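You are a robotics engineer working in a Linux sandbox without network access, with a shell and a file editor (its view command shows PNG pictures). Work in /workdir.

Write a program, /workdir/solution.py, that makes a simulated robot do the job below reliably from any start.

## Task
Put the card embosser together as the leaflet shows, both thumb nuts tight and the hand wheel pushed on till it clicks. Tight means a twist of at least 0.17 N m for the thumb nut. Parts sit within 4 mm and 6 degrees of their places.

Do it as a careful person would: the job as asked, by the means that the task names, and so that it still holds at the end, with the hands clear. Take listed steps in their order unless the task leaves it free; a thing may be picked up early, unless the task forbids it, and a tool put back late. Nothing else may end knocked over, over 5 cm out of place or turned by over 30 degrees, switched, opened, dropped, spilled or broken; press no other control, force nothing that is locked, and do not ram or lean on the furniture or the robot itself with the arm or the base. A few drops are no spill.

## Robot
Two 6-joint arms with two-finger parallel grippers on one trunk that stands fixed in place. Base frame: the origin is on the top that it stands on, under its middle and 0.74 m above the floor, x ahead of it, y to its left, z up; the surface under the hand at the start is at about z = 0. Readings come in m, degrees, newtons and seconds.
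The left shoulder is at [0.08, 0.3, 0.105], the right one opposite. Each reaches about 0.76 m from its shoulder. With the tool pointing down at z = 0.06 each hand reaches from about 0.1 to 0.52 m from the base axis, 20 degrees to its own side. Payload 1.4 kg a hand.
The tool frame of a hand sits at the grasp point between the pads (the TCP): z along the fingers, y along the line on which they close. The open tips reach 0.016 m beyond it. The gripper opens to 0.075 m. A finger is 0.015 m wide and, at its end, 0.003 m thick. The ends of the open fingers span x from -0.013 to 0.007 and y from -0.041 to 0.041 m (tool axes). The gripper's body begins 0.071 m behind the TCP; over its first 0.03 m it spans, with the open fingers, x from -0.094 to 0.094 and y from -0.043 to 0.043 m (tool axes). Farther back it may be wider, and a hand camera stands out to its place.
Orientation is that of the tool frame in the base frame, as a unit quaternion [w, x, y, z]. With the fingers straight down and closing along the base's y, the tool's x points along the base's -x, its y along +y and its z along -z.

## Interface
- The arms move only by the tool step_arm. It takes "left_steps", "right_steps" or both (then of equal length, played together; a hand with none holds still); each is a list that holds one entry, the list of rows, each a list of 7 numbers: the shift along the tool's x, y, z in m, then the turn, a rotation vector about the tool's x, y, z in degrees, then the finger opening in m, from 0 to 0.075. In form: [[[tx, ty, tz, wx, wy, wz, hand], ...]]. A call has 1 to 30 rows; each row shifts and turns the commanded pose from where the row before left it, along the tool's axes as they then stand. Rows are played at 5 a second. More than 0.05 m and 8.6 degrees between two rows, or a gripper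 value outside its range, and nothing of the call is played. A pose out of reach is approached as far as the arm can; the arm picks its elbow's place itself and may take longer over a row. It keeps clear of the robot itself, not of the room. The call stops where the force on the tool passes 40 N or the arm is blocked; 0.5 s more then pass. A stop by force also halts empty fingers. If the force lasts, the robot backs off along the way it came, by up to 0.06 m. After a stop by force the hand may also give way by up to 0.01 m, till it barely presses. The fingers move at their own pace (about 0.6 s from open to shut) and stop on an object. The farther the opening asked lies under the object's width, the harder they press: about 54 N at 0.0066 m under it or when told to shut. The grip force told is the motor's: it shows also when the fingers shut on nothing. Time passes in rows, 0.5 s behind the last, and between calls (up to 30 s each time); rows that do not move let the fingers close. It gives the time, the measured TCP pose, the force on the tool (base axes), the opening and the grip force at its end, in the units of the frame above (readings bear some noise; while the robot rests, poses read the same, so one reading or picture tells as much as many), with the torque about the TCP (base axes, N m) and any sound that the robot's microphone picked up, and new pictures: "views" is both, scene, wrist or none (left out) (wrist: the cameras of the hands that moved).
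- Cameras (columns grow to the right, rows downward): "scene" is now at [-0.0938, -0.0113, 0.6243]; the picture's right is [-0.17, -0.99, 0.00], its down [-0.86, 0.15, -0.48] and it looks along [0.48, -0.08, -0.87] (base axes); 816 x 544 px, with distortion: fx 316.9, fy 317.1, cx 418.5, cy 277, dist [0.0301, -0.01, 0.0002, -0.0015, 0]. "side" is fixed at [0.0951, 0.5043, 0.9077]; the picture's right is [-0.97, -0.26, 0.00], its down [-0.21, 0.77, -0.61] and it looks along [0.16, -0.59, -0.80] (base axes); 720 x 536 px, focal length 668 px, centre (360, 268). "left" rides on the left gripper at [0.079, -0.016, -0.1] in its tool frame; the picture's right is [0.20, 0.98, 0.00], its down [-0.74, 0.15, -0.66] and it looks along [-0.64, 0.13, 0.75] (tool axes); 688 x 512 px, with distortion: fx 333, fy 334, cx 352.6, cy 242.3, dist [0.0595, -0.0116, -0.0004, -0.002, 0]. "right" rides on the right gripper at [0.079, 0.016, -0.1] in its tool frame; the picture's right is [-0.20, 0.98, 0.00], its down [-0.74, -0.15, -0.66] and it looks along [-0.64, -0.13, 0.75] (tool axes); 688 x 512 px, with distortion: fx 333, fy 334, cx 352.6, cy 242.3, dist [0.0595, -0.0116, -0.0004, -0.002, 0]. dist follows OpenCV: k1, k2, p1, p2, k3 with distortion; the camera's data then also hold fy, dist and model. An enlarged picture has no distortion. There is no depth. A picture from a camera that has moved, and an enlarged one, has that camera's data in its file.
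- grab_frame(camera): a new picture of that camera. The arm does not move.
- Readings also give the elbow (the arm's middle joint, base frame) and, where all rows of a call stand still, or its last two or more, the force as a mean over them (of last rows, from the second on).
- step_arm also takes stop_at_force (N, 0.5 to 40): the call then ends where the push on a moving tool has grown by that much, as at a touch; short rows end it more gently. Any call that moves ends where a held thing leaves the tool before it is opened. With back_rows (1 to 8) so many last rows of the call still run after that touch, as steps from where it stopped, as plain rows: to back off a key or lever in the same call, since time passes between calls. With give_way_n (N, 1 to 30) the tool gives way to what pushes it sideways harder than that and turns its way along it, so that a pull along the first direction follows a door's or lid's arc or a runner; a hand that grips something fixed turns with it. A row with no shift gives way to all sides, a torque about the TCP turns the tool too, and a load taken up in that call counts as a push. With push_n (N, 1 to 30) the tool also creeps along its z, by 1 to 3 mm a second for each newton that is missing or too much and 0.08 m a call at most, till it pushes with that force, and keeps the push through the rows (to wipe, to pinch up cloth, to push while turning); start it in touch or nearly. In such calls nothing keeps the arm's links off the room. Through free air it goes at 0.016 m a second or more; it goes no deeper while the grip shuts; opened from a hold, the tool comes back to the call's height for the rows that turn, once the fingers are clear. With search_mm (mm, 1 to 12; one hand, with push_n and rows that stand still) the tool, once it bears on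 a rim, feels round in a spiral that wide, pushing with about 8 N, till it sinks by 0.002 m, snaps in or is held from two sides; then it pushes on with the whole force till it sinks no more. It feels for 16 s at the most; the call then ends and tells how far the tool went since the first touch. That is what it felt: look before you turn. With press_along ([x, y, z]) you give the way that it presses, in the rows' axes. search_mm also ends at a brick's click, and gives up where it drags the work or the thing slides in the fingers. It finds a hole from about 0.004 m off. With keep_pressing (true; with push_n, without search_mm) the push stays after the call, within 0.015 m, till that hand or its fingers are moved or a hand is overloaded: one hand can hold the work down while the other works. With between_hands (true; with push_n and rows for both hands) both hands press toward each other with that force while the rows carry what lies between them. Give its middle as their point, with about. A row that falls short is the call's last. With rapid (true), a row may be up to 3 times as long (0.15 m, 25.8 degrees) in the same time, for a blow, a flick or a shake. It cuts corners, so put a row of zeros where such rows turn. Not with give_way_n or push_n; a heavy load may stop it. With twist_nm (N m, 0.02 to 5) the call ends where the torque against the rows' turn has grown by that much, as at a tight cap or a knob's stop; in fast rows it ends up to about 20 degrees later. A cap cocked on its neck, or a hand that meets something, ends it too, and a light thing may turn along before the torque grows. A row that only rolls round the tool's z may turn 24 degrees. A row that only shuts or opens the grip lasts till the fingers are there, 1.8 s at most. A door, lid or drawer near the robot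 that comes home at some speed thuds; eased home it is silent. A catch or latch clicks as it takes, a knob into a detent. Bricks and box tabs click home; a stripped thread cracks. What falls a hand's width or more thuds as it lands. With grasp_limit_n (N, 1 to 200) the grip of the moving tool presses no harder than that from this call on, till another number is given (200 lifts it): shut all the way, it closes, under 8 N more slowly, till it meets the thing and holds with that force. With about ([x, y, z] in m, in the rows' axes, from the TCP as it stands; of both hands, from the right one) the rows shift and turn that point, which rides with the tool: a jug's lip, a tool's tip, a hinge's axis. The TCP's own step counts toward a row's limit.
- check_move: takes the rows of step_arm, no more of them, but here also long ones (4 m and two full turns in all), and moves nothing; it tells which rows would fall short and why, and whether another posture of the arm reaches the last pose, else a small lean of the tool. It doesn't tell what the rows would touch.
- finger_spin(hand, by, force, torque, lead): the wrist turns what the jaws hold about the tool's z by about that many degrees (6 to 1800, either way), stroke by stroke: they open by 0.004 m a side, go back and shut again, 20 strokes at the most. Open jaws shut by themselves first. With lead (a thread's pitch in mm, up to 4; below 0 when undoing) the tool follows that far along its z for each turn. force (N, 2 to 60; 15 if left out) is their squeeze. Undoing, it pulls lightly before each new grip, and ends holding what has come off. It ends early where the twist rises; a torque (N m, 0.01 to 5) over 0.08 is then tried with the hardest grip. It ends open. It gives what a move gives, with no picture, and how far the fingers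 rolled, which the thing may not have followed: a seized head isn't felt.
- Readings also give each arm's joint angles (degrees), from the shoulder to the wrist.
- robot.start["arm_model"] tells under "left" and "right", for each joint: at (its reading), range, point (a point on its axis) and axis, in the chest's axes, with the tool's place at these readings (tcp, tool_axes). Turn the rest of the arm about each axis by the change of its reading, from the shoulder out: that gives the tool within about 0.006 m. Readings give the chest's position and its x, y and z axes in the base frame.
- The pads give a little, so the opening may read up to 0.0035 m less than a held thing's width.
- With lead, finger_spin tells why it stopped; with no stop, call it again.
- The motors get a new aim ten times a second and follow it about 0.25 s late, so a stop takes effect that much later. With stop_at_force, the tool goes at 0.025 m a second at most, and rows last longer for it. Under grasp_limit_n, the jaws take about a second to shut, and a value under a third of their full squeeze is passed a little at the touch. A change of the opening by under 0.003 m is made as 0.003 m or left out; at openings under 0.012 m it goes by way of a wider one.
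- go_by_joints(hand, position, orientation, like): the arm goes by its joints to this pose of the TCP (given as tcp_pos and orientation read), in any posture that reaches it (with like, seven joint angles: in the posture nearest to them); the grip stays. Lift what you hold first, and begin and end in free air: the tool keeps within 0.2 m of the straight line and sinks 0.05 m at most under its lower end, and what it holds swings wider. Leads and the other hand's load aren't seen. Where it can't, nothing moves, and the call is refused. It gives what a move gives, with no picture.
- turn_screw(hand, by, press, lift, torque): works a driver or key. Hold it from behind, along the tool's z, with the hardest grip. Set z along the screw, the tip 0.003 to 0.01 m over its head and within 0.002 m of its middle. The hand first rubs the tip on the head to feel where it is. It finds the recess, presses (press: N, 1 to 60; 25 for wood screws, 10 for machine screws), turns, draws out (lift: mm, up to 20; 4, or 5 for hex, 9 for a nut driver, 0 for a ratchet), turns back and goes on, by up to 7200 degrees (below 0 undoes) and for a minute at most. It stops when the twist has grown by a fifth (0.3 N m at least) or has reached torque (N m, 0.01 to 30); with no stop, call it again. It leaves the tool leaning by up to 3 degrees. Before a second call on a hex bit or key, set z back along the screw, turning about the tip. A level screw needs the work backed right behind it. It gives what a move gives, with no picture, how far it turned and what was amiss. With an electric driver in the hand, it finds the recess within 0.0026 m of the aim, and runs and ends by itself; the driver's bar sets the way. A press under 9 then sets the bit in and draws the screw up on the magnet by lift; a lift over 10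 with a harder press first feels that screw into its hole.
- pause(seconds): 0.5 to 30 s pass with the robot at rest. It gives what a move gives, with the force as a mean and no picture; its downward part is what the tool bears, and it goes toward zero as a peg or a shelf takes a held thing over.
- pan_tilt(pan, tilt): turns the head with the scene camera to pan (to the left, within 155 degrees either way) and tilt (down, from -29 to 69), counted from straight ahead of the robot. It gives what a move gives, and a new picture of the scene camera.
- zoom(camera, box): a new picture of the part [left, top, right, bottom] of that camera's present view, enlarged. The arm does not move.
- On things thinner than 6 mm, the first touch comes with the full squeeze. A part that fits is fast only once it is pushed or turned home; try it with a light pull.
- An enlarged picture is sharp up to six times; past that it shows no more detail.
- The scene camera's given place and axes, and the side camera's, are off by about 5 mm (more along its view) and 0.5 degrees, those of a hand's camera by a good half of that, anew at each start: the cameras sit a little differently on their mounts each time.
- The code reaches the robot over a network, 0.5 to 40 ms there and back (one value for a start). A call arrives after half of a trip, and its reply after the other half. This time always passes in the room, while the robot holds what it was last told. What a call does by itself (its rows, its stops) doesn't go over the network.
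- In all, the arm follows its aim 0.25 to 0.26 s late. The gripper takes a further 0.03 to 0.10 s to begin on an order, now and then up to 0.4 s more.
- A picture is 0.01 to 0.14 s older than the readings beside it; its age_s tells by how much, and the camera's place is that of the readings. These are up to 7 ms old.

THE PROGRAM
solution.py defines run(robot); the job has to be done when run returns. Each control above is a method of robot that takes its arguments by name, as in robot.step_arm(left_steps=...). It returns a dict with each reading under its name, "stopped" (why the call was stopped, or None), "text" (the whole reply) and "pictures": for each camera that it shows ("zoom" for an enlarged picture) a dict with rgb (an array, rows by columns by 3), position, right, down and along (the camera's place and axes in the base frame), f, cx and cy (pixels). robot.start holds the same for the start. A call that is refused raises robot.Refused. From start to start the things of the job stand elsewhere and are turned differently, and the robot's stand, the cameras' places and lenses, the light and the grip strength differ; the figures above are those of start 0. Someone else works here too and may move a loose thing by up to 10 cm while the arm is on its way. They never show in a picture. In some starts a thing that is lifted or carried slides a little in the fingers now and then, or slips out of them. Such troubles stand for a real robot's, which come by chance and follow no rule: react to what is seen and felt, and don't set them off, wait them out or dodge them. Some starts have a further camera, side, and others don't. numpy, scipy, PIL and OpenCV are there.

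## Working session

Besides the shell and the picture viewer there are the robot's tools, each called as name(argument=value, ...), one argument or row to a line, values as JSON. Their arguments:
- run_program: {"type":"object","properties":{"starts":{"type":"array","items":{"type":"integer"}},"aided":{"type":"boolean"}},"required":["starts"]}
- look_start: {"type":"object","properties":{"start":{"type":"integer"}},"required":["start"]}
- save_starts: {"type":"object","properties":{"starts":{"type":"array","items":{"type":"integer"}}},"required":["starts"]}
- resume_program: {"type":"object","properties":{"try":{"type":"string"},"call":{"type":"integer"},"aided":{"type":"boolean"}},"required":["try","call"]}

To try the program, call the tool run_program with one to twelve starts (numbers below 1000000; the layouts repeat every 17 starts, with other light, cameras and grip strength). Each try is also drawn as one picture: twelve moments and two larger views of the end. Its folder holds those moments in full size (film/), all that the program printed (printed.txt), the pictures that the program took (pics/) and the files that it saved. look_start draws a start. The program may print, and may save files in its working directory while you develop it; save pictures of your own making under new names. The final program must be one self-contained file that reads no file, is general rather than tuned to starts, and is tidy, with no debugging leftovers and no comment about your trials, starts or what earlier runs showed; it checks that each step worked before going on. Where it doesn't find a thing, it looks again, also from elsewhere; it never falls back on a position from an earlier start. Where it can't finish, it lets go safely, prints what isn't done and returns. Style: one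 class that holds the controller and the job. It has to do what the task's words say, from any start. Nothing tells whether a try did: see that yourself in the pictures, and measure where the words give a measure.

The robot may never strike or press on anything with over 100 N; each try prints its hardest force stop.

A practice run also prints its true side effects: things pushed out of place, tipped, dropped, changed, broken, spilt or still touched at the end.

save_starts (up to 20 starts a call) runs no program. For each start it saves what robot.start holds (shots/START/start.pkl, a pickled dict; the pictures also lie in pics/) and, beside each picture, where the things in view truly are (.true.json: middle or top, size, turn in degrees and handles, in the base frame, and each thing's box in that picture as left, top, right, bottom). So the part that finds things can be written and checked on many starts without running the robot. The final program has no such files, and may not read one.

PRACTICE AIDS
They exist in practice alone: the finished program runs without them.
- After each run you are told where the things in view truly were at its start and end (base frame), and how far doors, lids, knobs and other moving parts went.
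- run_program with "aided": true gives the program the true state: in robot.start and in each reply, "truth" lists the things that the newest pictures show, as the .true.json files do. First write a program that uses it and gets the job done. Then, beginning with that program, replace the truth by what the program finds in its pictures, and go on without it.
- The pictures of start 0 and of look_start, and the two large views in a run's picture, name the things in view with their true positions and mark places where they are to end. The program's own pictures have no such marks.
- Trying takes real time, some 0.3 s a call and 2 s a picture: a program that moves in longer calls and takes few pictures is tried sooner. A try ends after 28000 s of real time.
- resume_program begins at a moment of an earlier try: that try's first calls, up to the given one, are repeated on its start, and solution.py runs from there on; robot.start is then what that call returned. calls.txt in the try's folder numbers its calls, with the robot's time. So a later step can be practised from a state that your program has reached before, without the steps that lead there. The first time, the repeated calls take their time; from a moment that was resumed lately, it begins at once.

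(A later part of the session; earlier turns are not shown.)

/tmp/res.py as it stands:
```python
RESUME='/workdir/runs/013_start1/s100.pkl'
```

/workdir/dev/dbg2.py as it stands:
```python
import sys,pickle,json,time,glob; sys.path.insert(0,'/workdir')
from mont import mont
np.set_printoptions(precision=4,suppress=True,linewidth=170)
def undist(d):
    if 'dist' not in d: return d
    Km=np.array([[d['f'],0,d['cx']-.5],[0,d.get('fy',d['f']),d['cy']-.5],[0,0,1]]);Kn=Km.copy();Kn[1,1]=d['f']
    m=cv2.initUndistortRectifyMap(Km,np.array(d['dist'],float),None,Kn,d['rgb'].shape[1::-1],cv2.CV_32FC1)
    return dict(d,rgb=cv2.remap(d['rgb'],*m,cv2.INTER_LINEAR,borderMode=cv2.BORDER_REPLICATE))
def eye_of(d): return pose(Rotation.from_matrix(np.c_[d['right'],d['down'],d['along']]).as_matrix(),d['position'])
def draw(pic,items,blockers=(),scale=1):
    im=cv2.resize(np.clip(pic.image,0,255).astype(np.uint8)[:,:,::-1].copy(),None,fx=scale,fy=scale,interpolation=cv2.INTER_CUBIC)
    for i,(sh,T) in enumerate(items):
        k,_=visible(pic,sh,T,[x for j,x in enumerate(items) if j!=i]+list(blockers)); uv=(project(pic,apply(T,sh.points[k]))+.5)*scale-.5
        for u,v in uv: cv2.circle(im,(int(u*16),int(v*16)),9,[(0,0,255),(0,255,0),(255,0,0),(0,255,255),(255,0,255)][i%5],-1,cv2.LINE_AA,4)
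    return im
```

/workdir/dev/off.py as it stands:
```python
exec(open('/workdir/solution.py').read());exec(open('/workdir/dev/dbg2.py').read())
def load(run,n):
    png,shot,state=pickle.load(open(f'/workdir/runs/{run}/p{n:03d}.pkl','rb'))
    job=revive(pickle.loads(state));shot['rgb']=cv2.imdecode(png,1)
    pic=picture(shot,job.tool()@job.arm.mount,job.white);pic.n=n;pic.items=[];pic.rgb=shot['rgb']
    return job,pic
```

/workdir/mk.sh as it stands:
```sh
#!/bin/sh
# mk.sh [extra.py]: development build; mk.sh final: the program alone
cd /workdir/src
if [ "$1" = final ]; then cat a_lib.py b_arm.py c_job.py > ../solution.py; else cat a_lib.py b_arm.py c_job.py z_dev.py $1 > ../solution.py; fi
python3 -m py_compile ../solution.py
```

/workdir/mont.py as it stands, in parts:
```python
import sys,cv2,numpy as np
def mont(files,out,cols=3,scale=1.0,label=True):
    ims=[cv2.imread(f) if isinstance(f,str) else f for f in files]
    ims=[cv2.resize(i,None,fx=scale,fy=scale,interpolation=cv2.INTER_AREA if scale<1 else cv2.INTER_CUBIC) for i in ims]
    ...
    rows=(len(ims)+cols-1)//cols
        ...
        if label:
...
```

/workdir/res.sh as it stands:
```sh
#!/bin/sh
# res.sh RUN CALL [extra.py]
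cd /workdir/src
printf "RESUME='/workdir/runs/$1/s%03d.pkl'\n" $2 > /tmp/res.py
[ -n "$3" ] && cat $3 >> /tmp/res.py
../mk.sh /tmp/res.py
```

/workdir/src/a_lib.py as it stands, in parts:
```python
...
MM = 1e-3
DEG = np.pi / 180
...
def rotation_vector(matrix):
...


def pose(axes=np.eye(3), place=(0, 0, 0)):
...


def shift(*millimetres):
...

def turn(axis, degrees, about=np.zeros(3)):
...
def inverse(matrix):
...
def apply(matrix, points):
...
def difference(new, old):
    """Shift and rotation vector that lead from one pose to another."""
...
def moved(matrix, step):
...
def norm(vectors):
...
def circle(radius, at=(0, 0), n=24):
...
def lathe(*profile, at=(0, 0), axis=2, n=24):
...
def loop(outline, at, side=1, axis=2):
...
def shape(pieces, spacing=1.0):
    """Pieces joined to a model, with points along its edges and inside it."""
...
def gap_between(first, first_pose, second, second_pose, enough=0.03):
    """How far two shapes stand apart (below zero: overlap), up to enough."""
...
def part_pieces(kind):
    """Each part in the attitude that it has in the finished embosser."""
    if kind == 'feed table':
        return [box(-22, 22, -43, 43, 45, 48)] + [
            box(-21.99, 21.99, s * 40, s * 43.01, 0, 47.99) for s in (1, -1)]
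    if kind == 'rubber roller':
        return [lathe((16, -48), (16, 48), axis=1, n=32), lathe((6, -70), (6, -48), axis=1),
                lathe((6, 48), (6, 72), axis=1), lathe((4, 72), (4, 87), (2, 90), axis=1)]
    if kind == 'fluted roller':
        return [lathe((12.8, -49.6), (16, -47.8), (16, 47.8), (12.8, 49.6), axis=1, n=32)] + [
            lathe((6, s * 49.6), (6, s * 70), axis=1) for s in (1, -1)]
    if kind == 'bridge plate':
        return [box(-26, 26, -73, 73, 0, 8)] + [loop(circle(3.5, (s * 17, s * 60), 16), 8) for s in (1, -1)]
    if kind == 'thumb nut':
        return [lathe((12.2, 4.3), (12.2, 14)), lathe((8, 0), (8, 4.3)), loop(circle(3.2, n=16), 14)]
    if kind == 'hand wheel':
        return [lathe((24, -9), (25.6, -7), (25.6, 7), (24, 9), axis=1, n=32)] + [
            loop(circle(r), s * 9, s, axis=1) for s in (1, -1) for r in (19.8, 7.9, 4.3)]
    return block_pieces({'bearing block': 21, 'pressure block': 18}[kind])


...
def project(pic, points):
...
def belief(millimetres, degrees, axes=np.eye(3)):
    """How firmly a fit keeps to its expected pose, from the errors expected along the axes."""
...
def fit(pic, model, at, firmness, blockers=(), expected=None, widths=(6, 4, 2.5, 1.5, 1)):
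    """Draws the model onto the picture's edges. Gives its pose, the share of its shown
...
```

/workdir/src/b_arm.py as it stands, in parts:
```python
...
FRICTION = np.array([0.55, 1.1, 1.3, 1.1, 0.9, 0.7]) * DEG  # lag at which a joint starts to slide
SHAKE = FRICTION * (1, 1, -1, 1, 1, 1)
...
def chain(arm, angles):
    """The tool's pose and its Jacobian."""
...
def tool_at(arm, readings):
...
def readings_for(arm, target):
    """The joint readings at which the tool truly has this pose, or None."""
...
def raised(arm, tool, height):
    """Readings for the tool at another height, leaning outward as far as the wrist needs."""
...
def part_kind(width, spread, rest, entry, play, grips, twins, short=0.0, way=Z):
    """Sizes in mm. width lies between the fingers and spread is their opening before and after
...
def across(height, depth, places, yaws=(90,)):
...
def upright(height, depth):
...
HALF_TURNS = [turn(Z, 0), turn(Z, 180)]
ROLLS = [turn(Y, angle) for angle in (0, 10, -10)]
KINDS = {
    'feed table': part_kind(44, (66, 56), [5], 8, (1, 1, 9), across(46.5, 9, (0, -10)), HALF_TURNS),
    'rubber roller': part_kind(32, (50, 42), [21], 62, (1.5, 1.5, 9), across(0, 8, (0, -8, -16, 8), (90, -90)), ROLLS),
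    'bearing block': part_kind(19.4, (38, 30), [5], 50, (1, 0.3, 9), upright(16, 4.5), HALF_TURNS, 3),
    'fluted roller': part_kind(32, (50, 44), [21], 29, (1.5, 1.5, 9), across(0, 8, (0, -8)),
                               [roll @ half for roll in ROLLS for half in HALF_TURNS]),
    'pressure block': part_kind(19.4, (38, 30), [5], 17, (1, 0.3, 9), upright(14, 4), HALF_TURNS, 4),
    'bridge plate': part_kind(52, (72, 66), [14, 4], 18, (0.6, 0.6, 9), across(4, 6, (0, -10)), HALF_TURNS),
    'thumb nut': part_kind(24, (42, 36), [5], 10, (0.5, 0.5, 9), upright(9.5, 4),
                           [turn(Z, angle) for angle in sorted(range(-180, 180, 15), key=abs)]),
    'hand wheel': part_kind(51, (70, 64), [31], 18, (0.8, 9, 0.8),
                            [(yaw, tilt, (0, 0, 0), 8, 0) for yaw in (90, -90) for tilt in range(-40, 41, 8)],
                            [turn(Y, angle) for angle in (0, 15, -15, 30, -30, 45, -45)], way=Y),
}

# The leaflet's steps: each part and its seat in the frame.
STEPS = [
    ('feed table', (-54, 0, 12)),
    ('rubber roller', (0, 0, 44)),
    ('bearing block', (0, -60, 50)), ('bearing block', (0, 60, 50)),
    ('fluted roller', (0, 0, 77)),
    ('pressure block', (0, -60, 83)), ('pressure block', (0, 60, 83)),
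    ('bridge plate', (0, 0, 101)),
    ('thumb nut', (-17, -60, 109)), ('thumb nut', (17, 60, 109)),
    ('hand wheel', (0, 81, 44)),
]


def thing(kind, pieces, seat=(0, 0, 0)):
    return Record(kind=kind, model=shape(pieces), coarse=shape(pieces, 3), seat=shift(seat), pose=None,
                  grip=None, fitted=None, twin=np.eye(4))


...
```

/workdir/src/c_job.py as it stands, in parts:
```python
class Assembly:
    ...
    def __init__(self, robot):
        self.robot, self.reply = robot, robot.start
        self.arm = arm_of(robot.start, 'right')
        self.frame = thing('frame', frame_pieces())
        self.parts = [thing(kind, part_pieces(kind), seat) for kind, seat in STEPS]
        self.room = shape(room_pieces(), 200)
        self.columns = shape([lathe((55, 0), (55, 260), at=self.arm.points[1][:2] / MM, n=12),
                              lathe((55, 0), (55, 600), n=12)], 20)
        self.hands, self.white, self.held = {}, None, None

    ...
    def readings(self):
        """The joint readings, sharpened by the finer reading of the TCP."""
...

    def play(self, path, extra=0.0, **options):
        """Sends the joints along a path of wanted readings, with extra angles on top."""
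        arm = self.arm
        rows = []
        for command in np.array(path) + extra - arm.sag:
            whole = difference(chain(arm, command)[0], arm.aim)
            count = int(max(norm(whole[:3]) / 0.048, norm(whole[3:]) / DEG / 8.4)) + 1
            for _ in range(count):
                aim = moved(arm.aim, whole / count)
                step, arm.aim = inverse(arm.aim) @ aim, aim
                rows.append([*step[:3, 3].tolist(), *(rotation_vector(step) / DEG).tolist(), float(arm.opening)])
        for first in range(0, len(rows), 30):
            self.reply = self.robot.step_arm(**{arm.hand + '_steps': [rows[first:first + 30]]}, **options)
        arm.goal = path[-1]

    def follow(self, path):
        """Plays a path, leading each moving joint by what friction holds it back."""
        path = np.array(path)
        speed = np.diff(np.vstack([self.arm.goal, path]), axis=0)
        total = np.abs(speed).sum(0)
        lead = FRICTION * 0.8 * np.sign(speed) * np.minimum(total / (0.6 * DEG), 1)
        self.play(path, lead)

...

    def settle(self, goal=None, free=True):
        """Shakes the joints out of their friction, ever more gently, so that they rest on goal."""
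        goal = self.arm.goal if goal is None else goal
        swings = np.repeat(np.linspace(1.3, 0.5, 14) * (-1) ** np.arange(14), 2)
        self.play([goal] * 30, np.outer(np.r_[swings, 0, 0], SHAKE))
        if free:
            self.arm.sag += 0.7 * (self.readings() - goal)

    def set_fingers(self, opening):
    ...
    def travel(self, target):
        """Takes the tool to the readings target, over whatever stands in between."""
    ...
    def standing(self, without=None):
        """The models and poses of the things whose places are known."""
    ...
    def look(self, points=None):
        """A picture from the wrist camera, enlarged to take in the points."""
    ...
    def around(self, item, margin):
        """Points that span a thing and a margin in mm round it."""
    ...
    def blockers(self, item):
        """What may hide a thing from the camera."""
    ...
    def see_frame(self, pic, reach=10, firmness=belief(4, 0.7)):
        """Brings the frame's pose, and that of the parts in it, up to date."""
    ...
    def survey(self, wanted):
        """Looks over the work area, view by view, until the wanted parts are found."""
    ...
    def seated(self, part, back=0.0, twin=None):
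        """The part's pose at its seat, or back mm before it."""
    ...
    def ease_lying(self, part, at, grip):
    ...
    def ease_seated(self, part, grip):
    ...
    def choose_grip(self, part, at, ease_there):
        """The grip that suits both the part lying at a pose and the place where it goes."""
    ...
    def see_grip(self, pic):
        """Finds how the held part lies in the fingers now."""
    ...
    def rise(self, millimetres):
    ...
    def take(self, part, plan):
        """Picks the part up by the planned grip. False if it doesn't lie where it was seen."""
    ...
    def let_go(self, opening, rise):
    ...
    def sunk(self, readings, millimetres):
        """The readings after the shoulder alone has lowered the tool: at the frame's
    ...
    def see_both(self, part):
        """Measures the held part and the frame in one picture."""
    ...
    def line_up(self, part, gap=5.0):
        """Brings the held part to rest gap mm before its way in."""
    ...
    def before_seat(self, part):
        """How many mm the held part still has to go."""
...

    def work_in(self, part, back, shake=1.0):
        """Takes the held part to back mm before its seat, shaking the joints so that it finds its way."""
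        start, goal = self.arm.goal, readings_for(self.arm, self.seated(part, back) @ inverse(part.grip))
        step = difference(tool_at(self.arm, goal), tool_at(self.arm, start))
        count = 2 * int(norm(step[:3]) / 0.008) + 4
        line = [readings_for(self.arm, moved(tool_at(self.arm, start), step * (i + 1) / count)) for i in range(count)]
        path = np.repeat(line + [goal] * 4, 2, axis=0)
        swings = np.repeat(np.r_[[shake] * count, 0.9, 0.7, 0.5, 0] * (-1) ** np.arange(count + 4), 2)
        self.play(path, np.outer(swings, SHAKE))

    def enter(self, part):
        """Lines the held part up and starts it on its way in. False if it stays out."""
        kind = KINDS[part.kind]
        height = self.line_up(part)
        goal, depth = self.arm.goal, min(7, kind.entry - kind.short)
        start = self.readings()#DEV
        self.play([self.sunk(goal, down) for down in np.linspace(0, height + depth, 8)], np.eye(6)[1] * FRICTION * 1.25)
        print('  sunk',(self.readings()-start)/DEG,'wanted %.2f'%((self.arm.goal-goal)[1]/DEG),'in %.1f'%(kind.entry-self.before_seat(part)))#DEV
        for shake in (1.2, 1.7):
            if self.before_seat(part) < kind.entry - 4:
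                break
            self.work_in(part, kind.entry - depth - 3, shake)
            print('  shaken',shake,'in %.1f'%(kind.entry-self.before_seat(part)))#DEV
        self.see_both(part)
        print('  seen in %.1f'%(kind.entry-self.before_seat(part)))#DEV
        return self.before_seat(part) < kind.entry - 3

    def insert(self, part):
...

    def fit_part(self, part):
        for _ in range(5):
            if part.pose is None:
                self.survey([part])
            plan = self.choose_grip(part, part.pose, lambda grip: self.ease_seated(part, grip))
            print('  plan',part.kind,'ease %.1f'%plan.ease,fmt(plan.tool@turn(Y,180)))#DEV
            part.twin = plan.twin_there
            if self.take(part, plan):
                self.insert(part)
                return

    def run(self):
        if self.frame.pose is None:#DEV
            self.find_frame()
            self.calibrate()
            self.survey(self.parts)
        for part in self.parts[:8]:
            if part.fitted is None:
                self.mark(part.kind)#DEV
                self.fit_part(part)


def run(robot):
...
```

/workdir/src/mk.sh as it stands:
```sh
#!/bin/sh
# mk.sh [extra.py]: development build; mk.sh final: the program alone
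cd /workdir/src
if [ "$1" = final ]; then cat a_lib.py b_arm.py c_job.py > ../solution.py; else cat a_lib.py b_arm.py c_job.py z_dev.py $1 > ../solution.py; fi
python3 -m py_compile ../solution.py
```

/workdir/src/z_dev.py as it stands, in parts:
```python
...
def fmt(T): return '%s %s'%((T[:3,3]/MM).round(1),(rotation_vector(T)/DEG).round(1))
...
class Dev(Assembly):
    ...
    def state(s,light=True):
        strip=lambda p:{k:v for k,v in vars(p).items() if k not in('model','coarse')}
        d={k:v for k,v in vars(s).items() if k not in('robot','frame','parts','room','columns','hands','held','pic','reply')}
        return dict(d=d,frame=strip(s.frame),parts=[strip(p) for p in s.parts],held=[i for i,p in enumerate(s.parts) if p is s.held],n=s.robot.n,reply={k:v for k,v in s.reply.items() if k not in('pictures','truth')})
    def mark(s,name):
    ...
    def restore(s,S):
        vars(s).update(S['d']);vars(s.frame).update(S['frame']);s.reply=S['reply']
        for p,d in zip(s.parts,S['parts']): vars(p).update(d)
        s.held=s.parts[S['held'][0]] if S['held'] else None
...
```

```bash
cd /workdir && python3 - <<'EOF'
p='src/c_job.py';s=open(p).read()
def sub(a,b,cnt=1):
    global s
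    assert s.count(a)>=1,a
    s=s.replace(a,b)
def between(a,b,new):
    global s
    i=s.index(a);j=s.index(b,i);s=s[:i]+new+s[j:]
sub("lathe((55, 0), (55, 260), at","lathe((51, 0), (51, 260), at")
between("    def play(self","    def follow(",'''    def play(self, path, extra=0.0, **options):
        """Sends the joints along a path of wanted readings, with extra angles on top."""
        arm = self.arm
        rows = []
        for command in np.clip(np.array(path) + extra - arm.sag, arm.limits[0] + DEG, arm.limits[1] - DEG):
            whole = difference(chain(arm, command)[0], arm.aim)
            count = int(max(norm(whole[:3]) / 0.048, norm(whole[3:]) / DEG / 8.4)) + 1
            for _ in range(count):
                aim = moved(arm.aim, whole / count)
                step, arm.aim = inverse(arm.aim) @ aim, aim
                rows.append([*step[:3, 3].tolist(), *(rotation_vector(step) / DEG).tolist(), float(arm.opening)])
        arm.goal = path[-1]
        for first in range(0, len(rows), 30):
            self.reply = self.robot.step_arm(**{arm.hand + '_steps': [rows[first:first + 30]]}, **options)
            if self.reply['stopped'] or 'as far as the arm can' in self.reply['text']:
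                arm.goal = self.readings()
                arm.aim = chain(arm, arm.goal)[0]
                return False
        return True

''')
sub('''        if free:
            self.arm.sag += 0.7 * (self.readings() - goal)
''','''        self.arm.sag = np.clip(self.arm.sag + 0.7 * (self.readings() - goal), -1.5 * DEG, 1.5 * DEG)
''')
sub("def settle(self, goal=None, free=True)","def settle(self, goal=None)")
sub('''        self.play([self.sunk(goal, down) for down in np.linspace(0, height + depth, 8)], np.eye(6)[1] * FRICTION * 1.25)
        print('  sunk',(self.readings()-start)/DEG,'wanted %.2f'%((self.arm.goal-goal)[1]/DEG),'in %.1f'%(kind.entry-self.before_seat(part)))#DEV
''','''        for lead in (1.2, 1.8, 2.4):
            self.play([self.sunk(goal, height + depth)] * 3, np.eye(6)[1] * FRICTION * lead)
            print('  sunk',(self.readings()-start)/DEG,'wanted %.2f'%((self.arm.goal-goal)[1]/DEG),'in %.1f'%(kind.entry-self.before_seat(part)))#DEV
            if self.before_seat(part) < kind.entry - 4:
                break
''')
between("    def fit_part(self, part):","    def run(self):",'''    def free_spots(self, part):
        """Poses in which the part could stand where fitted parts have lain."""
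        for other in self.parts:
            if other.fitted is not None and other.model.radius > 0.04:
                for along in (0, 20, -20):
                    x, y, z = apply(other.lay, Y * along * MM)
                    height = z + (KINDS[part.kind].rest[0] - KINDS[other.kind].rest[0]) * MM
                    spot = pose(self.frame.pose[:3, :3], (x, y, height))
                    if all(gap_between(part.coarse, spot, *obstacle) > 0.012 for obstacle in self.standing(part)):
                        yield spot

    def restage(self, part):
        """Moves the part to where it can be gripped as its seat needs."""
        best = Record(score=-99.0)
        for spot in self.free_spots(part):
            onward = self.choose_grip(part, spot, lambda grip: self.ease_seated(part, grip))
            if onward.score > best.score:
                plan = self.choose_grip(part, part.pose, lambda grip: self.ease_lying(part, spot, grip))
                if min(plan.score, onward.score) > best.score:
                    best = Record(score=min(plan.score, onward.score), plan=plan, spot=spot @ plan.twin_there)
            if best.score > 1:
                break
        print('  stage',best.score,best.plan.ease,fmt(best.plan.tool@turn(Y,180)),fmt(best.spot))#DEV
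        if best.score < -8:
            raise RuntimeError(f"the {part.kind} is out of reach")
        if self.take(part, best.plan):
            self.put_down(part, best.spot)

    def put_down(self, part, spot):
        tool = shift(0, 0, 25) @ spot @ inverse(part.grip)
        self.travel(raised(self.arm, tool, tool[2, 3]))
        self.see_grip(self.look(self.around(part, 25)))
        self.work_to(shift(0, 0, -5) @ spot @ inverse(part.grip))
        self.let_go(KINDS[part.kind].spread[0], 40)

    def plan_for(self, part):
        """The best grip for a part, for which a like part that lies better may stand in."""
        options = [(self.choose_grip(other, other.pose, lambda grip: self.ease_seated(part, grip)), other)
                   for other in self.parts if other.kind == part.kind and other.fitted is None and other.pose is not None]
        plan, other = max(options, key=lambda option: option[0].score)
        part.pose, other.pose = other.pose, part.pose
        return plan

    def fit_part(self, part):
        for _ in range(6):
            if part.pose is None:
                self.survey([part])
            plan = self.plan_for(part)
            print('  plan',part.kind,'ease %.1f'%plan.ease,fmt(plan.tool@turn(Y,180)),fmt(part.pose))#DEV
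            part.twin, part.lay = plan.twin_there, part.pose
            if plan.ease < 0:
                self.restage(part)
            elif self.take(part, plan):
                self.insert(part)
                return

''')
between("    def work_in(self","    def enter(",'''    def work_to(self, target, shake=1.0):
        """Takes the tool straight to a pose, shaking the joints so that the part finds its way."""
        start = tool_at(self.arm, self.arm.goal)
        step = difference(target, start)
        count = 2 * int(norm(step[:3]) / 0.008) + 4
        shares = np.minimum(np.arange(1, count + 5) / count, 1)
        path = np.repeat([readings_for(self.arm, moved(start, step * share)) for share in shares], 2, axis=0)
        swings = np.repeat(np.r_[[shake] * count, 0.9, 0.7, 0.5, 0] * (-1) ** np.arange(count + 4), 2)
        self.play(path, np.outer(swings, SHAKE))

    def work_in(self, part, back, shake=1.0):
        self.work_to(self.seated(part, back) @ inverse(part.grip), shake)

''')
open(p,'w').write(s)
p='src/b_arm.py';s=open(p).read()
sub("grip=None, fitted=None, twin=np.eye(4))","grip=None, fitted=None, lay=None, twin=np.eye(4))")
open(p,'w').write(s)
EOF
./mk.sh
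```

```text
(no output)
```

run_program(
  starts=[1],
)

```text
start 1: the program ran to its end; ended at 628 s after 286 calls; force stops 0; side effects: none; picture: runs/015_start1/film.png
truly, at the start (base frame, m): rubber roller middle [0.406, -0.261, 0.022], turned -179.0 degrees; fluted roller middle [0.469, -0.27, 0.022], turned -179.0 degrees; bearing block middle [0.281, -0.28, 0.016], turned -89.0 degrees; pressure block middle [0.234, -0.281, 0.015], turned -89.0 degrees; bearing block middle [0.281, -0.325, 0.016], turned -89.0 degrees; pressure block middle [0.234, -0.326, 0.015], turned -89.0 degrees; bridge plate middle [0.338, -0.227, 0.018], turned -89.0 degrees; feed table middle [0.247, -0.199, 0.03], turned -89.0 degrees; thumb nut middle [0.284, -0.371, 0.013], turned -89.0 degrees; thumb nut middle [0.234, -0.372, 0.013], turned -89.0 degrees; hand wheel middle [0.34, -0.355, 0.032], turned 1.0 degrees; parts board middle [0.356, -0.267, 0.007], turned -89.0 degrees; tie ribbon middle [0.364, 0.105, 0.001]; leaflet middle [0.634, -0.27, 0.133], turned -90.0 degrees; leaflet middle [0.634, 0.16, 0.133], turned -90.0 degrees; leaflet middle [0.634, 0.59, 0.133], turned -90.0 degrees
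truly, at the end (base frame, m): rubber roller middle [0.38, -0.056, 0.046], turned 180.0 degrees; fluted roller middle [0.38, -0.064, 0.078], turned 180.0 degrees; bearing block middle [0.38, -0.005, 0.062], turned -90.0 degrees; pressure block middle [0.38, -0.125, 0.093], turned -90.0 degrees; bearing block middle [0.38, -0.125, 0.062], turned -90.0 degrees; pressure block middle [0.38, -0.005, 0.093], turned -89.0 degrees; bridge plate middle [0.38, -0.065, 0.106], turned -89.0 degrees; feed table middle [0.326, -0.065, 0.038], turned -90.0 degrees; thumb nut middle [0.284, -0.371, 0.013], turned -89.0 degrees; thumb nut middle [0.234, -0.372, 0.013], turned -89.0 degrees; hand wheel middle [0.34, -0.355, 0.032], turned 1.0 degrees; tie ribbon middle [0.364, 0.105, 0.001]; parts board middle [0.356, -0.267, 0.007], turned -89.0 degrees; leaflet middle [0.634, 0.16, 0.133], turned -90.0 degrees; leaflet middle [0.634, -0.27, 0.133], turned -90.0 degrees; leaflet middle [0.634, 0.59, 0.133], turned -90.0 degrees
0. -15.   0.] [ 249.6 -198.5    3.2] [-0.2 -0.1  0.3]
  grasp miss [-1.85  1.29 -2.9 ] [ 0.52 -0.38  0.43]
  grasp miss [-2.1  -0.54  0.08] [-0.19  0.32 -0.01]
  grasp miss [ 0.71 -0.57  0.6 ] [ 0.12  1.27 -0.21]
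  gripped 0.0185 50.4
  line up 234 height -0.7 off [-0.15 -1.44  0.07] joints [-0.1   0.57  0.14  0.02  0.02 -0.06] grip [ 3.  -0.3 25.1] [   0.2 -163.4    0.1]
  line up 236 height 2.5 off [-0.33 -0.45 -0.11] joints [ 0.01  0.2   0.26 -0.16  0.02 -0.04] grip [ 3.1 -0.3 25.1] [   0.3 -163.2    0.1]
  line up 238 height 5.6 off [ 0.66  0.39 -0.1 ] joints [-0.01  0.11 -0.39  0.19 -0.02 -0.14] grip [ 3.  -0.3 25.2] [   0.4 -163.2    0.2]
  line up 240 height 3.8 off [-0.58 -0.91 -0.08] joints [-0.12  0.03  0.26 -0.04 -0.12  0.04] grip [ 3.  -0.3 25.2] [   0.2 -163.2    0.1]
  line up 242 height 7.0 off [ 1.06  0.64 -0.1 ] joints [ 0.09 -0.1  -0.26 -0.03  0.1   0.05] grip [ 3.1 -0.3 25.1] [   0.3 -163.2    0.2]
  line up 244 height 5.6 off [-0.03 -0.64 -0.08] joints [-0.05 -0.15  0.19 -0.08 -0.01 -0.09] grip [ 3.1 -0.3 25.1] [   0.2 -163.2    0.2]
  line up 246 height 6.7 off [-0.3   0.08 -0.1 ] joints [ 0.03 -0.19 -0.04  0.03 -0.02 -0.01] grip [ 3.1 -0.3 25. ] [   0.2 -163.3    0.2]
  sunk [-0.08  1.77  0.03 -0.14  0.09 -0.01] wanted 1.91 in 6.3
  seen in 5.4
  down 3.5 [1.5, 1.2, 0.4]
  seen 2.2
  placed [ 0.5  0.2 -1.5] [-0.4 -0.2  0. ]
== call 254 t 555 real 270 bridge plate
  plan bridge plate ease 1.2 [-0.  -1.7 13.6] [ 7.9 -7.9 89.8] [ 339.  -228.5   12.6] [-0.5 -0.2  0. ]
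  grasp miss [-1.32  1.83 -3.26] [ 0.43  0.13 -0.07]
  grasp miss [0.05 1.64 0.82] [0.06 0.05 0.16]
  grasp miss [-0.82  0.38 -0.39] [-0.11  0.14  0.09]
  gripped 0.0515 49.3
  line up 271 height 4.6 off [-1.34 -0.79 -0.29] joints [-0.02  0.16 -0.18  0.26 -0.04  0.04] grip [ 0.4 -0.  14. ] [ 121.8 -121.8  -10.3]
  line up 273 height 6.1 off [ 1.08  0.58 -0.37] joints [-0.02  0.15 -0.18  0.07  0.01 -0.11] grip [ 0.3 -0.  14.1] [ 121.8 -121.9  -10.3]
  line up 275 height 1.8 off [ 1.02  0.84 -0.12] joints [ 0.05  0.35  0.1  -0.31  0.04  0.08] grip [ 0.4 -0.  14. ] [ 121.8 -121.8  -10.2]
  line up 277 height 2.8 off [ 0.12  0.16 -0.12] joints [ 0.06  0.33 -0.01 -0.03  0.03 -0.07] grip [ 0.3 -0.  14.1] [ 121.7 -121.8  -10.2]
  sunk [-0.04  0.79  0.02  0.02 -0.02  0.01] wanted 1.48 in 2.6
  sunk [-0.06  1.61  0.03  0.02 -0.02  0.01] wanted 1.48 in 8.0
  seen in 8.0
  down -0.3 [-0.8, 0.2, -1.8]
  seen -0.1
  placed [-0.3 -0.2 -0.4] [-0.2 -0.1  0.6]
== call 286 t 628 real 309 end
```

```bash
cd /workdir && cat > dev/x1.py <<'EOF'
def main(job):
    part=job.parts[8];kind=KINDS[part.kind]
    plan=job.plan_for(part);print(plan.ease,fmt(plan.tool@turn(Y,180)),fmt(plan.twin),fmt(plan.twin_there))
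    seat=job.seated(part)[:3,3]-job.arm.points[0];az=np.degrees(np.arctan2(seat[1],seat[0]));print('az',az)
    part.twin=turn(Z,az+45)
    print(job.take(part,plan))
    tool = job.seated(part, kind.entry + 18) @ inverse(part.grip)
    job.travel(raised(job.arm, tool, tool[2, 3]));job.settle();job.see_both(part)
    h=job.line_up(part);goal=job.arm.goal
    for lead in (1.2,1.8,2.4):
        job.play([job.sunk(goal, h + 4)] * 3, np.eye(6)[1] * FRICTION * lead)
        print('before seat %.1f'%job.before_seat(part),job.reply['right_contact_force'])
    job.see_both(part);print('seen %.1f'%job.before_seat(part),fmt(inverse(job.seated(part))@job.tool()@part.grip))
EOF
./res.sh 015_start1 286 /workdir/dev/x1.py
```

```text
(no output)
```

resume_program(
  try="015_start1",
  call=286,
)

```text
start 1: the program ran to its end; ended at 686 s after 25 calls; force stops 0; side effects: emboss nut is still touched; picture: runs/016_start1/film.png
truly, at the start (base frame, m): rubber roller middle [0.406, -0.261, 0.022], turned -179.0 degrees; fluted roller middle [0.469, -0.27, 0.022], turned -179.0 degrees; bearing block middle [0.281, -0.28, 0.016], turned -89.0 degrees; pressure block middle [0.234, -0.281, 0.015], turned -89.0 degrees; bearing block middle [0.281, -0.325, 0.016], turned -89.0 degrees; pressure block middle [0.234, -0.326, 0.015], turned -89.0 degrees; bridge plate middle [0.338, -0.227, 0.018], turned -89.0 degrees; feed table middle [0.247, -0.199, 0.03], turned -89.0 degrees; thumb nut middle [0.284, -0.371, 0.013], turned -89.0 degrees; thumb nut middle [0.234, -0.372, 0.013], turned -89.0 degrees; hand wheel middle [0.34, -0.355, 0.032], turned 1.0 degrees; parts board middle [0.356, -0.267, 0.007], turned -89.0 degrees; tie ribbon middle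 [0.364, 0.105, 0.001]; leaflet middle [0.634, -0.27, 0.133], turned -90.0 degrees; leaflet middle [0.634, 0.16, 0.133], turned -90.0 degrees; leaflet middle [0.634, 0.59, 0.133], turned -90.0 degrees
truly, at the end (base frame, m): rubber roller middle [0.38, -0.056, 0.046], turned 180.0 degrees; fluted roller middle [0.38, -0.064, 0.078], turned 180.0 degrees; bearing block middle [0.38, -0.005, 0.062], turned -90.0 degrees; pressure block middle [0.38, -0.125, 0.093], turned -90.0 degrees; bearing block middle [0.38, -0.125, 0.062], turned -90.0 degrees; pressure block middle [0.38, -0.005, 0.093], turned -89.0 degrees; bridge plate middle [0.38, -0.065, 0.106], turned -89.0 degrees; feed table middle [0.326, -0.065, 0.038], turned -90.0 degrees; thumb nut middle [0.364, -0.123, 0.128], turned -13.0 degrees; thumb nut middle [0.234, -0.372, 0.013], turned -89.0 degrees; hand wheel middle [0.34, -0.355, 0.032], turned 1.0 degrees; parts board middle [0.356, -0.267, 0.007], turned -89.0 degrees; tie ribbon middle [0.364, 0.105, 0.001]; leaflet middle [0.634, 0.16, 0.133], turned -90.0 degrees; leaflet middle [0.634, -0.27, 0.133], turned -90.0 degrees; leaflet middle [0.634, 0.59, 0.133], turned -90.0 degrees
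3.7928400546132015 [-2.  0. 21.] [  0. -10.   0.] [0. 0. 0.] [0. 0. 0.] [0. 0. 0.] [0. 0. 0.]
az 30.075745281905654
  grasp miss [-0.59 -1.1  -3.84] [-0.24  0.16 -0.3 ]
  grasp miss [ 0.51 -0.91 -0.81] [-0.02  0.36  0.65]
  gripped 0.0239 42.0
True
  line up 301 height 4.0 off [-0.27 -1.34 -0.06] joints [ 0.07  0.14  0.06  0.03  0.15 -0.08] grip [ 3.8 -0.1 19.3] [  -0.5 -167.5   -2.3]
  line up 303 height 4.2 off [-0.06 -0.72 -0.06] joints [-0.12  0.2  -0.04  0.1   0.01 -0.09] grip [ 4.1 -0.1 19. ] [  -0.3 -167.3   -2.5]
  line up 305 height 5.4 off [ 0.91  0.44 -0.04] joints [-0.01  0.12 -0.2  -0.01  0.12  0.13] grip [ 3.9 -0.1 19.2] [  -0.2 -167.4   -2.3]
  line up 307 height 4.9 off [-0.37 -0.28 -0.04] joints [-0.02 -0.08  0.09  0.03 -0.11 -0.13] grip [ 4.  -0.1 19.1] [  -0.1 -167.4   -2.2]
before seat 11.4 [-3.2, -1.9, 2.0]
before seat 11.2 [-3.3, -1.6, 3.9]
before seat 11.0 [-2.9, -2.7, 6.0]
seen 12.3 [-0.3  0.3 12.3] [ 0.   0.2 -0.1]
== call 311 t 686 real 25 end
```

```bash
cd /workdir/runs/016_start1; ls o*jpg; python3 ../../mont.py /workdir/v/a.jpg 2 1 o293.jpg o298.jpg o307.jpg o311.jpg
```

```text
o288.jpg
o291.jpg
o293.jpg
o298.jpg
o301.jpg
o303.jpg
o305.jpg
o307.jpg
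o311.jpg
```

View /workdir/v/a.jpg

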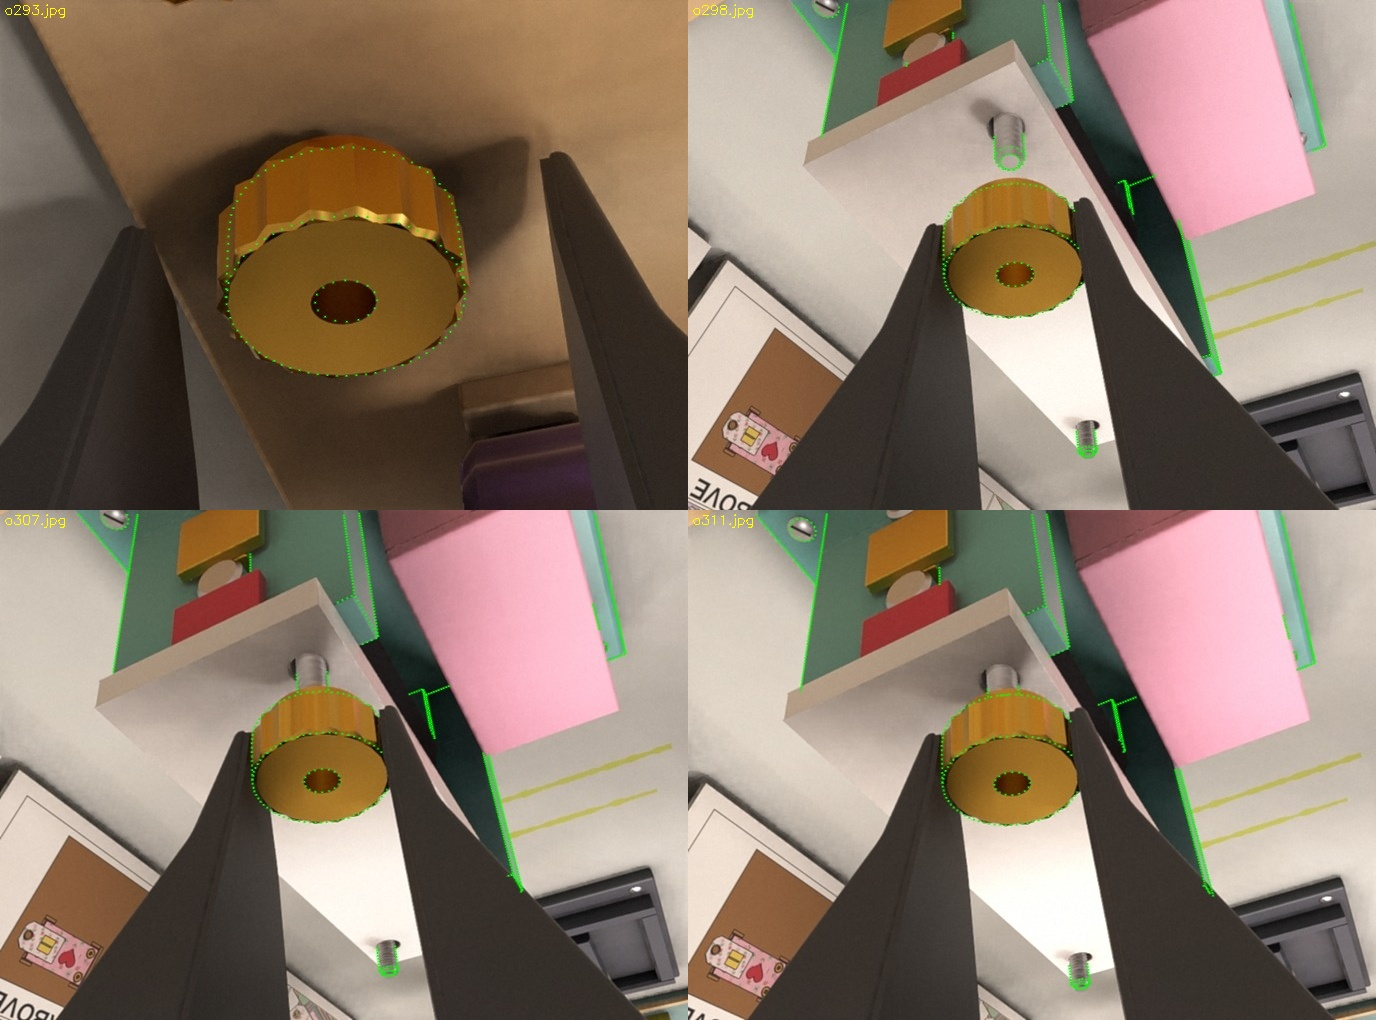

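```bash
cd /workdir/dev && cat > t25.py <<'EOF'
exec(open('off.py').read())
def nut(rt=11.7,rk=12.6,z0=4,z1=13.3,rc=9,zt=14,rh=3.1):
    return shape([lathe((rk,z0),(rk,z1)),lathe((rc,0),(rc,z0)),lathe((rt,z1),(rt,zt),n=32),loop(circle(rh,n=16),zt)],.7)
ims=[]
for n in (293,311):
    job,pic=load('016_start1',n);part=job.parts[8]
    at=part.pose if n==293 else job.tool()@part.grip
    top=shape([loop(circle(11.6,n=32),14),loop(circle(3.1,n=16),14)],.5)
    if n==311:
        f=job.see_frame(pic);at=job.seated(part,(inverse(job.seated(part))@at)[2,3]/MM)
    for rt in (11.2,11.4,11.6,11.8,12):
      for rh in (3.0,):
        top=shape([loop(circle(rt,n=32),14),loop(circle(rh,n=16),14)],.5)
        f=fit(pic,top,at,belief(5,.05),job.blockers(part)[:1])
        print(n,rt,rh,'%.2f'%f.match,fmt(inverse(at if n==293 else job.seated(part))@f.pose), fmt(inverse(job.tool())@f.pose))
    top=shape([loop(circle(11.6,n=32),14),loop(circle(3,n=16),14)],.5)
    f=fit(pic,top,at,belief(5,.05),job.blockers(part)[:1])
    sc=2 if n==293 else 4
    im=draw(pic,[(nut(11.6,12.6,4,13.3,9,14,3),f.pose)],(),sc);u,v=(project(pic,apply(f.pose,np.array([0,0,.008])))*sc).astype(int)
    ims.append(im[v-320:v+320,u-340:u+340])
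mont(ims,'../v/a.jpg',2)
EOF
python3 t25.py
```

```text
293 11.2 3.0 1.00 [-3.8  1.   4.1] [-0.  0. -0.] [ 5.1 -0.3 16.8] [   0.  -169.9   -0.3]
293 11.4 3.0 1.00 [-2.1  0.7  2.6] [-0.  0. -0.] [ 3.8 -0.6 18.6] [   0.  -169.9   -0.3]
293 11.6 3.0 1.00 [-0.4  0.4  1.1] [-0.  0. -0.] [ 2.4 -1.  20.4] [   0.  -169.9   -0.3]
293 11.8 3.0 0.99 [ 0.6  0.1 -0. ] [-0.  0. -0.] [ 1.6 -1.3 21.7] [   0.  -169.9   -0.3]
293 12 3.0 0.99 [ 2.1 -0.3 -1.4] [-0.  0. -0.] [ 0.4 -1.6 23.2] [   0.  -169.9   -0.3]
311 11.2 3.0 0.97 [-3.7  0.8 15.4] [ 0. -0. -0.] [ 6.5  0.6 15.3] [  -0.1 -167.3   -2.4]
311 11.4 3.0 0.99 [-2.1  0.6 14.1] [ 0. -0. -0.] [ 5.2  0.3 17. ] [  -0.1 -167.3   -2.4]
311 11.6 3.0 0.98 [-0.8  0.4 13.1] [ 0. -0.  0.] [ 4.2  0.1 18.3] [  -0.1 -167.3   -2.4]
311 11.8 3.0 0.93 [ 0.7  0.2 11.8] [ 0. -0.  0.] [ 3.  -0.2 19.8] [  -0.1 -167.3   -2.4]
311 12 3.0 0.91 [ 1.   0.5 11.4] [ 0. -0.  0.] [ 2.8  0.1 20.3] [  -0.1 -167.3   -2.4]
```

View /workdir/v/a.jpg

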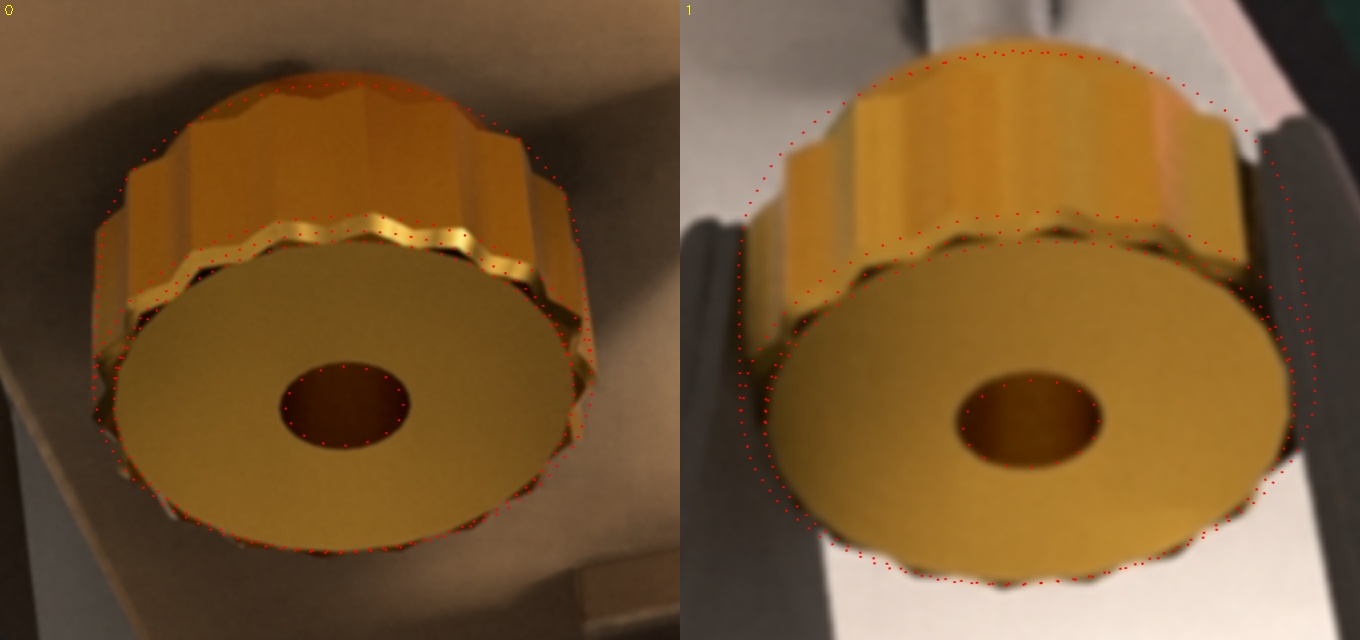

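```bash
cd /workdir && cat > ed.py <<'EOF'
class Ed:
    def __init__(s,p): s.p='/workdir/src/'+p;s.s=open(s.p).read()
    def sub(s,a,b):
        assert a in s.s,a
        s.s=s.s.replace(a,b);s.save()
    def span(s,a,b,new):
        i=s.s.index(a);j=s.s.index(b,i) if b else len(s.s);s.s=s.s[:i]+new+s.s[j:];s.save()
    def save(s): open(s.p,'w').write(s.s)
A,B,C,Zd=Ed('a_lib.py'),Ed('b_arm.py'),Ed('c_job.py'),Ed('z_dev.py')
EOF
python3 - <<'EOF'
from ed import *
A.sub("return [lathe((12.2, 4.3), (12.2, 14)), lathe((8, 0), (8, 4.3)), loop(circle(3.2, n=16), 14)]",
"return [lathe((12.05, 4), (12.05, 14), n=32), lathe((9.8, 0), (9.8, 4), n=32), loop(circle(3.35, n=16), 14)]")
A.sub("{'bearing block': 21,","{'bearing block': 20,")
B.span("KINDS = {","def thing(",'''KINDS = {
    'feed table': part_kind(44, (66, 56), [4], 8, (1, 1, 9), across(46.5, 9, (0, -10)), HALF_TURNS),
    'rubber roller': part_kind(32, (50, 42), [20], 62, (1.5, 1.5, 9), across(0, 8, (0, -8, -16, 8), (90, -90)), ROLLS),
    'bearing block': part_kind(19.4, (38, 30), [4], 50, (1, 0.3, 9), upright(15.5, 4.5), HALF_TURNS, 3),
    'fluted roller': part_kind(32, (50, 44), [20], 30, (1.5, 1.5, 9), across(0, 8, (0, -8)),
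                               [roll @ half for roll in ROLLS for half in HALF_TURNS]),
    'pressure block': part_kind(19.4, (38, 30), [4], 18, (1, 0.3, 9), upright(14, 4), HALF_TURNS, 3),
    'bridge plate': part_kind(52, (72, 66), [13, 2], 19, (0.6, 0.6, 9), across(4, 6, (0, -10)), HALF_TURNS),
    'thumb nut': part_kind(24, (42, 36), [4], 11, (0.5, 0.5, 9), upright(9.5, 4),
                           [turn(Z, angle) for angle in sorted(range(-180, 180, 15), key=abs)]),
    'hand wheel': part_kind(51, (70, 64), [30], 18, (0.8, 9, 0.8),
                            [(yaw, tilt, (0, 0, 0), 8, 0) for yaw in (90, -90) for tilt in range(-40, 41, 8)],
                            [turn(Y, angle) for angle in (0, 15, -15, 30, -30, 45, -45)], way=Y),
}

# The leaflet's steps: each part and its seat in the frame.
STEPS = [
    ('feed table', (-54, 0, 12)),
    ('rubber roller', (0, 0, 44)),
    ('bearing block', (0, -60, 50)), ('bearing block', (0, 60, 50)),
    ('fluted roller', (0, 0, 76)),
    ('pressure block', (0, -60, 82)), ('pressure block', (0, 60, 82)),
    ('bridge plate', (0, 0, 100)),
    ('thumb nut', (-17, -60, 108)), ('thumb nut', (17, 60, 108)),
    ('hand wheel', (0, 81, 44)),
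]


''')
Zd.sub("if k not in('model','coarse')}","if k not in('model','coarse','seat')}")
Zd.sub("for p,d in zip(s.parts,S['parts']): vars(p).update(d)","for p,d in zip(s.parts,S['parts']): vars(p).update({k:v for k,v in d.items() if k!='seat'})")
EOF
cat > dev/x2.py <<'EOF'
def main(job):
    part=job.parts[8];kind=KINDS[part.kind]
    for p in job.parts[:8]: p.fitted=p.seat@p.twin
    job.rise(6)
    job.see_both(part)
    h=job.line_up(part);goal=job.arm.goal
    for lead in (1.2,1.8,2.4):
        job.play([job.sunk(goal, h + 4)] * 3, np.eye(6)[1] * FRICTION * lead)
        print('before seat %.1f'%job.before_seat(part),job.reply['right_contact_force'])
    job.see_both(part);print('seen %.1f'%job.before_seat(part),fmt(inverse(job.seated(part))@job.tool()@part.grip))
    job.mark('a')
    for sh in (1.2,1.8):
        job.work_in(part,2,sh)
        job.see_both(part);print('seen %.1f'%job.before_seat(part),fmt(inverse(job.seated(part))@job.tool()@part.grip),job.reply['right_contact_force'])
        job.mark('b')
EOF
./res.sh 016_start1 311 /workdir/dev/x2.py
```

```text
(no output)
```

resume_program(
  try="016_start1",
  call=311,
)

```text
start 1: the program ran to its end; ended at 706 s after 13 calls; force stops 0; side effects: emboss nut is still touched; picture: runs/017_start1/film.png
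truly, at the start (base frame, m): rubber roller middle [0.406, -0.261, 0.022], turned -179.0 degrees; fluted roller middle [0.469, -0.27, 0.022], turned -179.0 degrees; bearing block middle [0.281, -0.28, 0.016], turned -89.0 degrees; pressure block middle [0.234, -0.281, 0.015], turned -89.0 degrees; bearing block middle [0.281, -0.325, 0.016], turned -89.0 degrees; pressure block middle [0.234, -0.326, 0.015], turned -89.0 degrees; bridge plate middle [0.338, -0.227, 0.018], turned -89.0 degrees; feed table middle [0.247, -0.199, 0.03], turned -89.0 degrees; thumb nut middle [0.284, -0.371, 0.013], turned -89.0 degrees; thumb nut middle [0.234, -0.372, 0.013], turned -89.0 degrees; hand wheel middle [0.34, -0.355, 0.032], turned 1.0 degrees; parts board middle [0.356, -0.267, 0.007], turned -89.0 degrees; tie ribbon middle [0.364, 0.105, 0.001]; leaflet middle [0.634, -0.27, 0.133], turned -90.0 degrees; leaflet middle [0.634, 0.16, 0.133], turned -90.0 degrees; leaflet middle [0.634, 0.59, 0.133], turned -90.0 degrees
truly, at the end (base frame, m): rubber roller middle [0.38, -0.056, 0.046], turned 180.0 degrees; fluted roller middle [0.38, -0.064, 0.078], turned 180.0 degrees; bearing block middle [0.38, -0.005, 0.062], turned -90.0 degrees; pressure block middle [0.38, -0.125, 0.093], turned -90.0 degrees; bearing block middle [0.38, -0.125, 0.062], turned -90.0 degrees; pressure block middle [0.38, -0.005, 0.093], turned -89.0 degrees; bridge plate middle [0.38, -0.065, 0.106], turned -89.0 degrees; feed table middle [0.326, -0.065, 0.038], turned -90.0 degrees; thumb nut middle [0.364, -0.123, 0.128], turned -12.0 degrees; hand wheel middle [0.34, -0.355, 0.032], turned 1.0 degrees; parts board middle [0.356, -0.267, 0.007], turned -89.0 degrees; tie ribbon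 middle [0.364, 0.105, 0.001]; leaflet middle [0.634, 0.16, 0.133], turned -90.0 degrees; leaflet middle [0.634, -0.27, 0.133], turned -90.0 degrees; leaflet middle [0.634, 0.59, 0.133], turned -90.0 degrees
  line up 316 height 6.5 off [ 0.34  0.37 -0.1 ] joints [ 0.04 -0.16 -0.   -0.04 -0.12 -0.08] grip [ 3.1 -0.  19.8] [   1.3 -168.3   -1.3]
before seat 11.5 [-3.6, -1.9, 2.9]
before seat 11.3 [-3.5, -1.7, 4.5]
before seat 11.1 [-2.9, -2.1, 5.9]
seen 12.6 [ 0.6 -0.1 12.6] [ 1.   0.8 -0.4]
== call 320 t 698 real 7 a
seen 12.7 [ 0.6 -0.1 12.7] [-1.1 -1.2 -0.7] [-2.2, -1.0, 2.8]
== call 322 t 702 real 9 b
seen 12.9 [ 0.4 -0.2 12.9] [-1.1 -1.1 -0.4] [-0.8, 0.3, 2.3]
== call 324 t 706 real 11 b
== call 324 t 706 real 11 end
```

```bash
cd /workdir/runs/017_start1; ls film | tail -4; python3 - <<'EOF'
import cv2,glob,sys
sys.path.insert(0,'/workdir')
from mont import mont
im=cv2.imread('film.png');print(im.shape)
for f in sorted(glob.glob('film/*'))[-3:]: print(f,cv2.imread(f).shape)
EOF
```

```text
08_698s.png
09_698s.png
10_706s.png
11_706s.png
(1000, 1280, 3)
film/09_698s.png (400, 640, 3)
film/10_706s.png (400, 640, 3)
film/11_706s.png (400, 640, 3)
```

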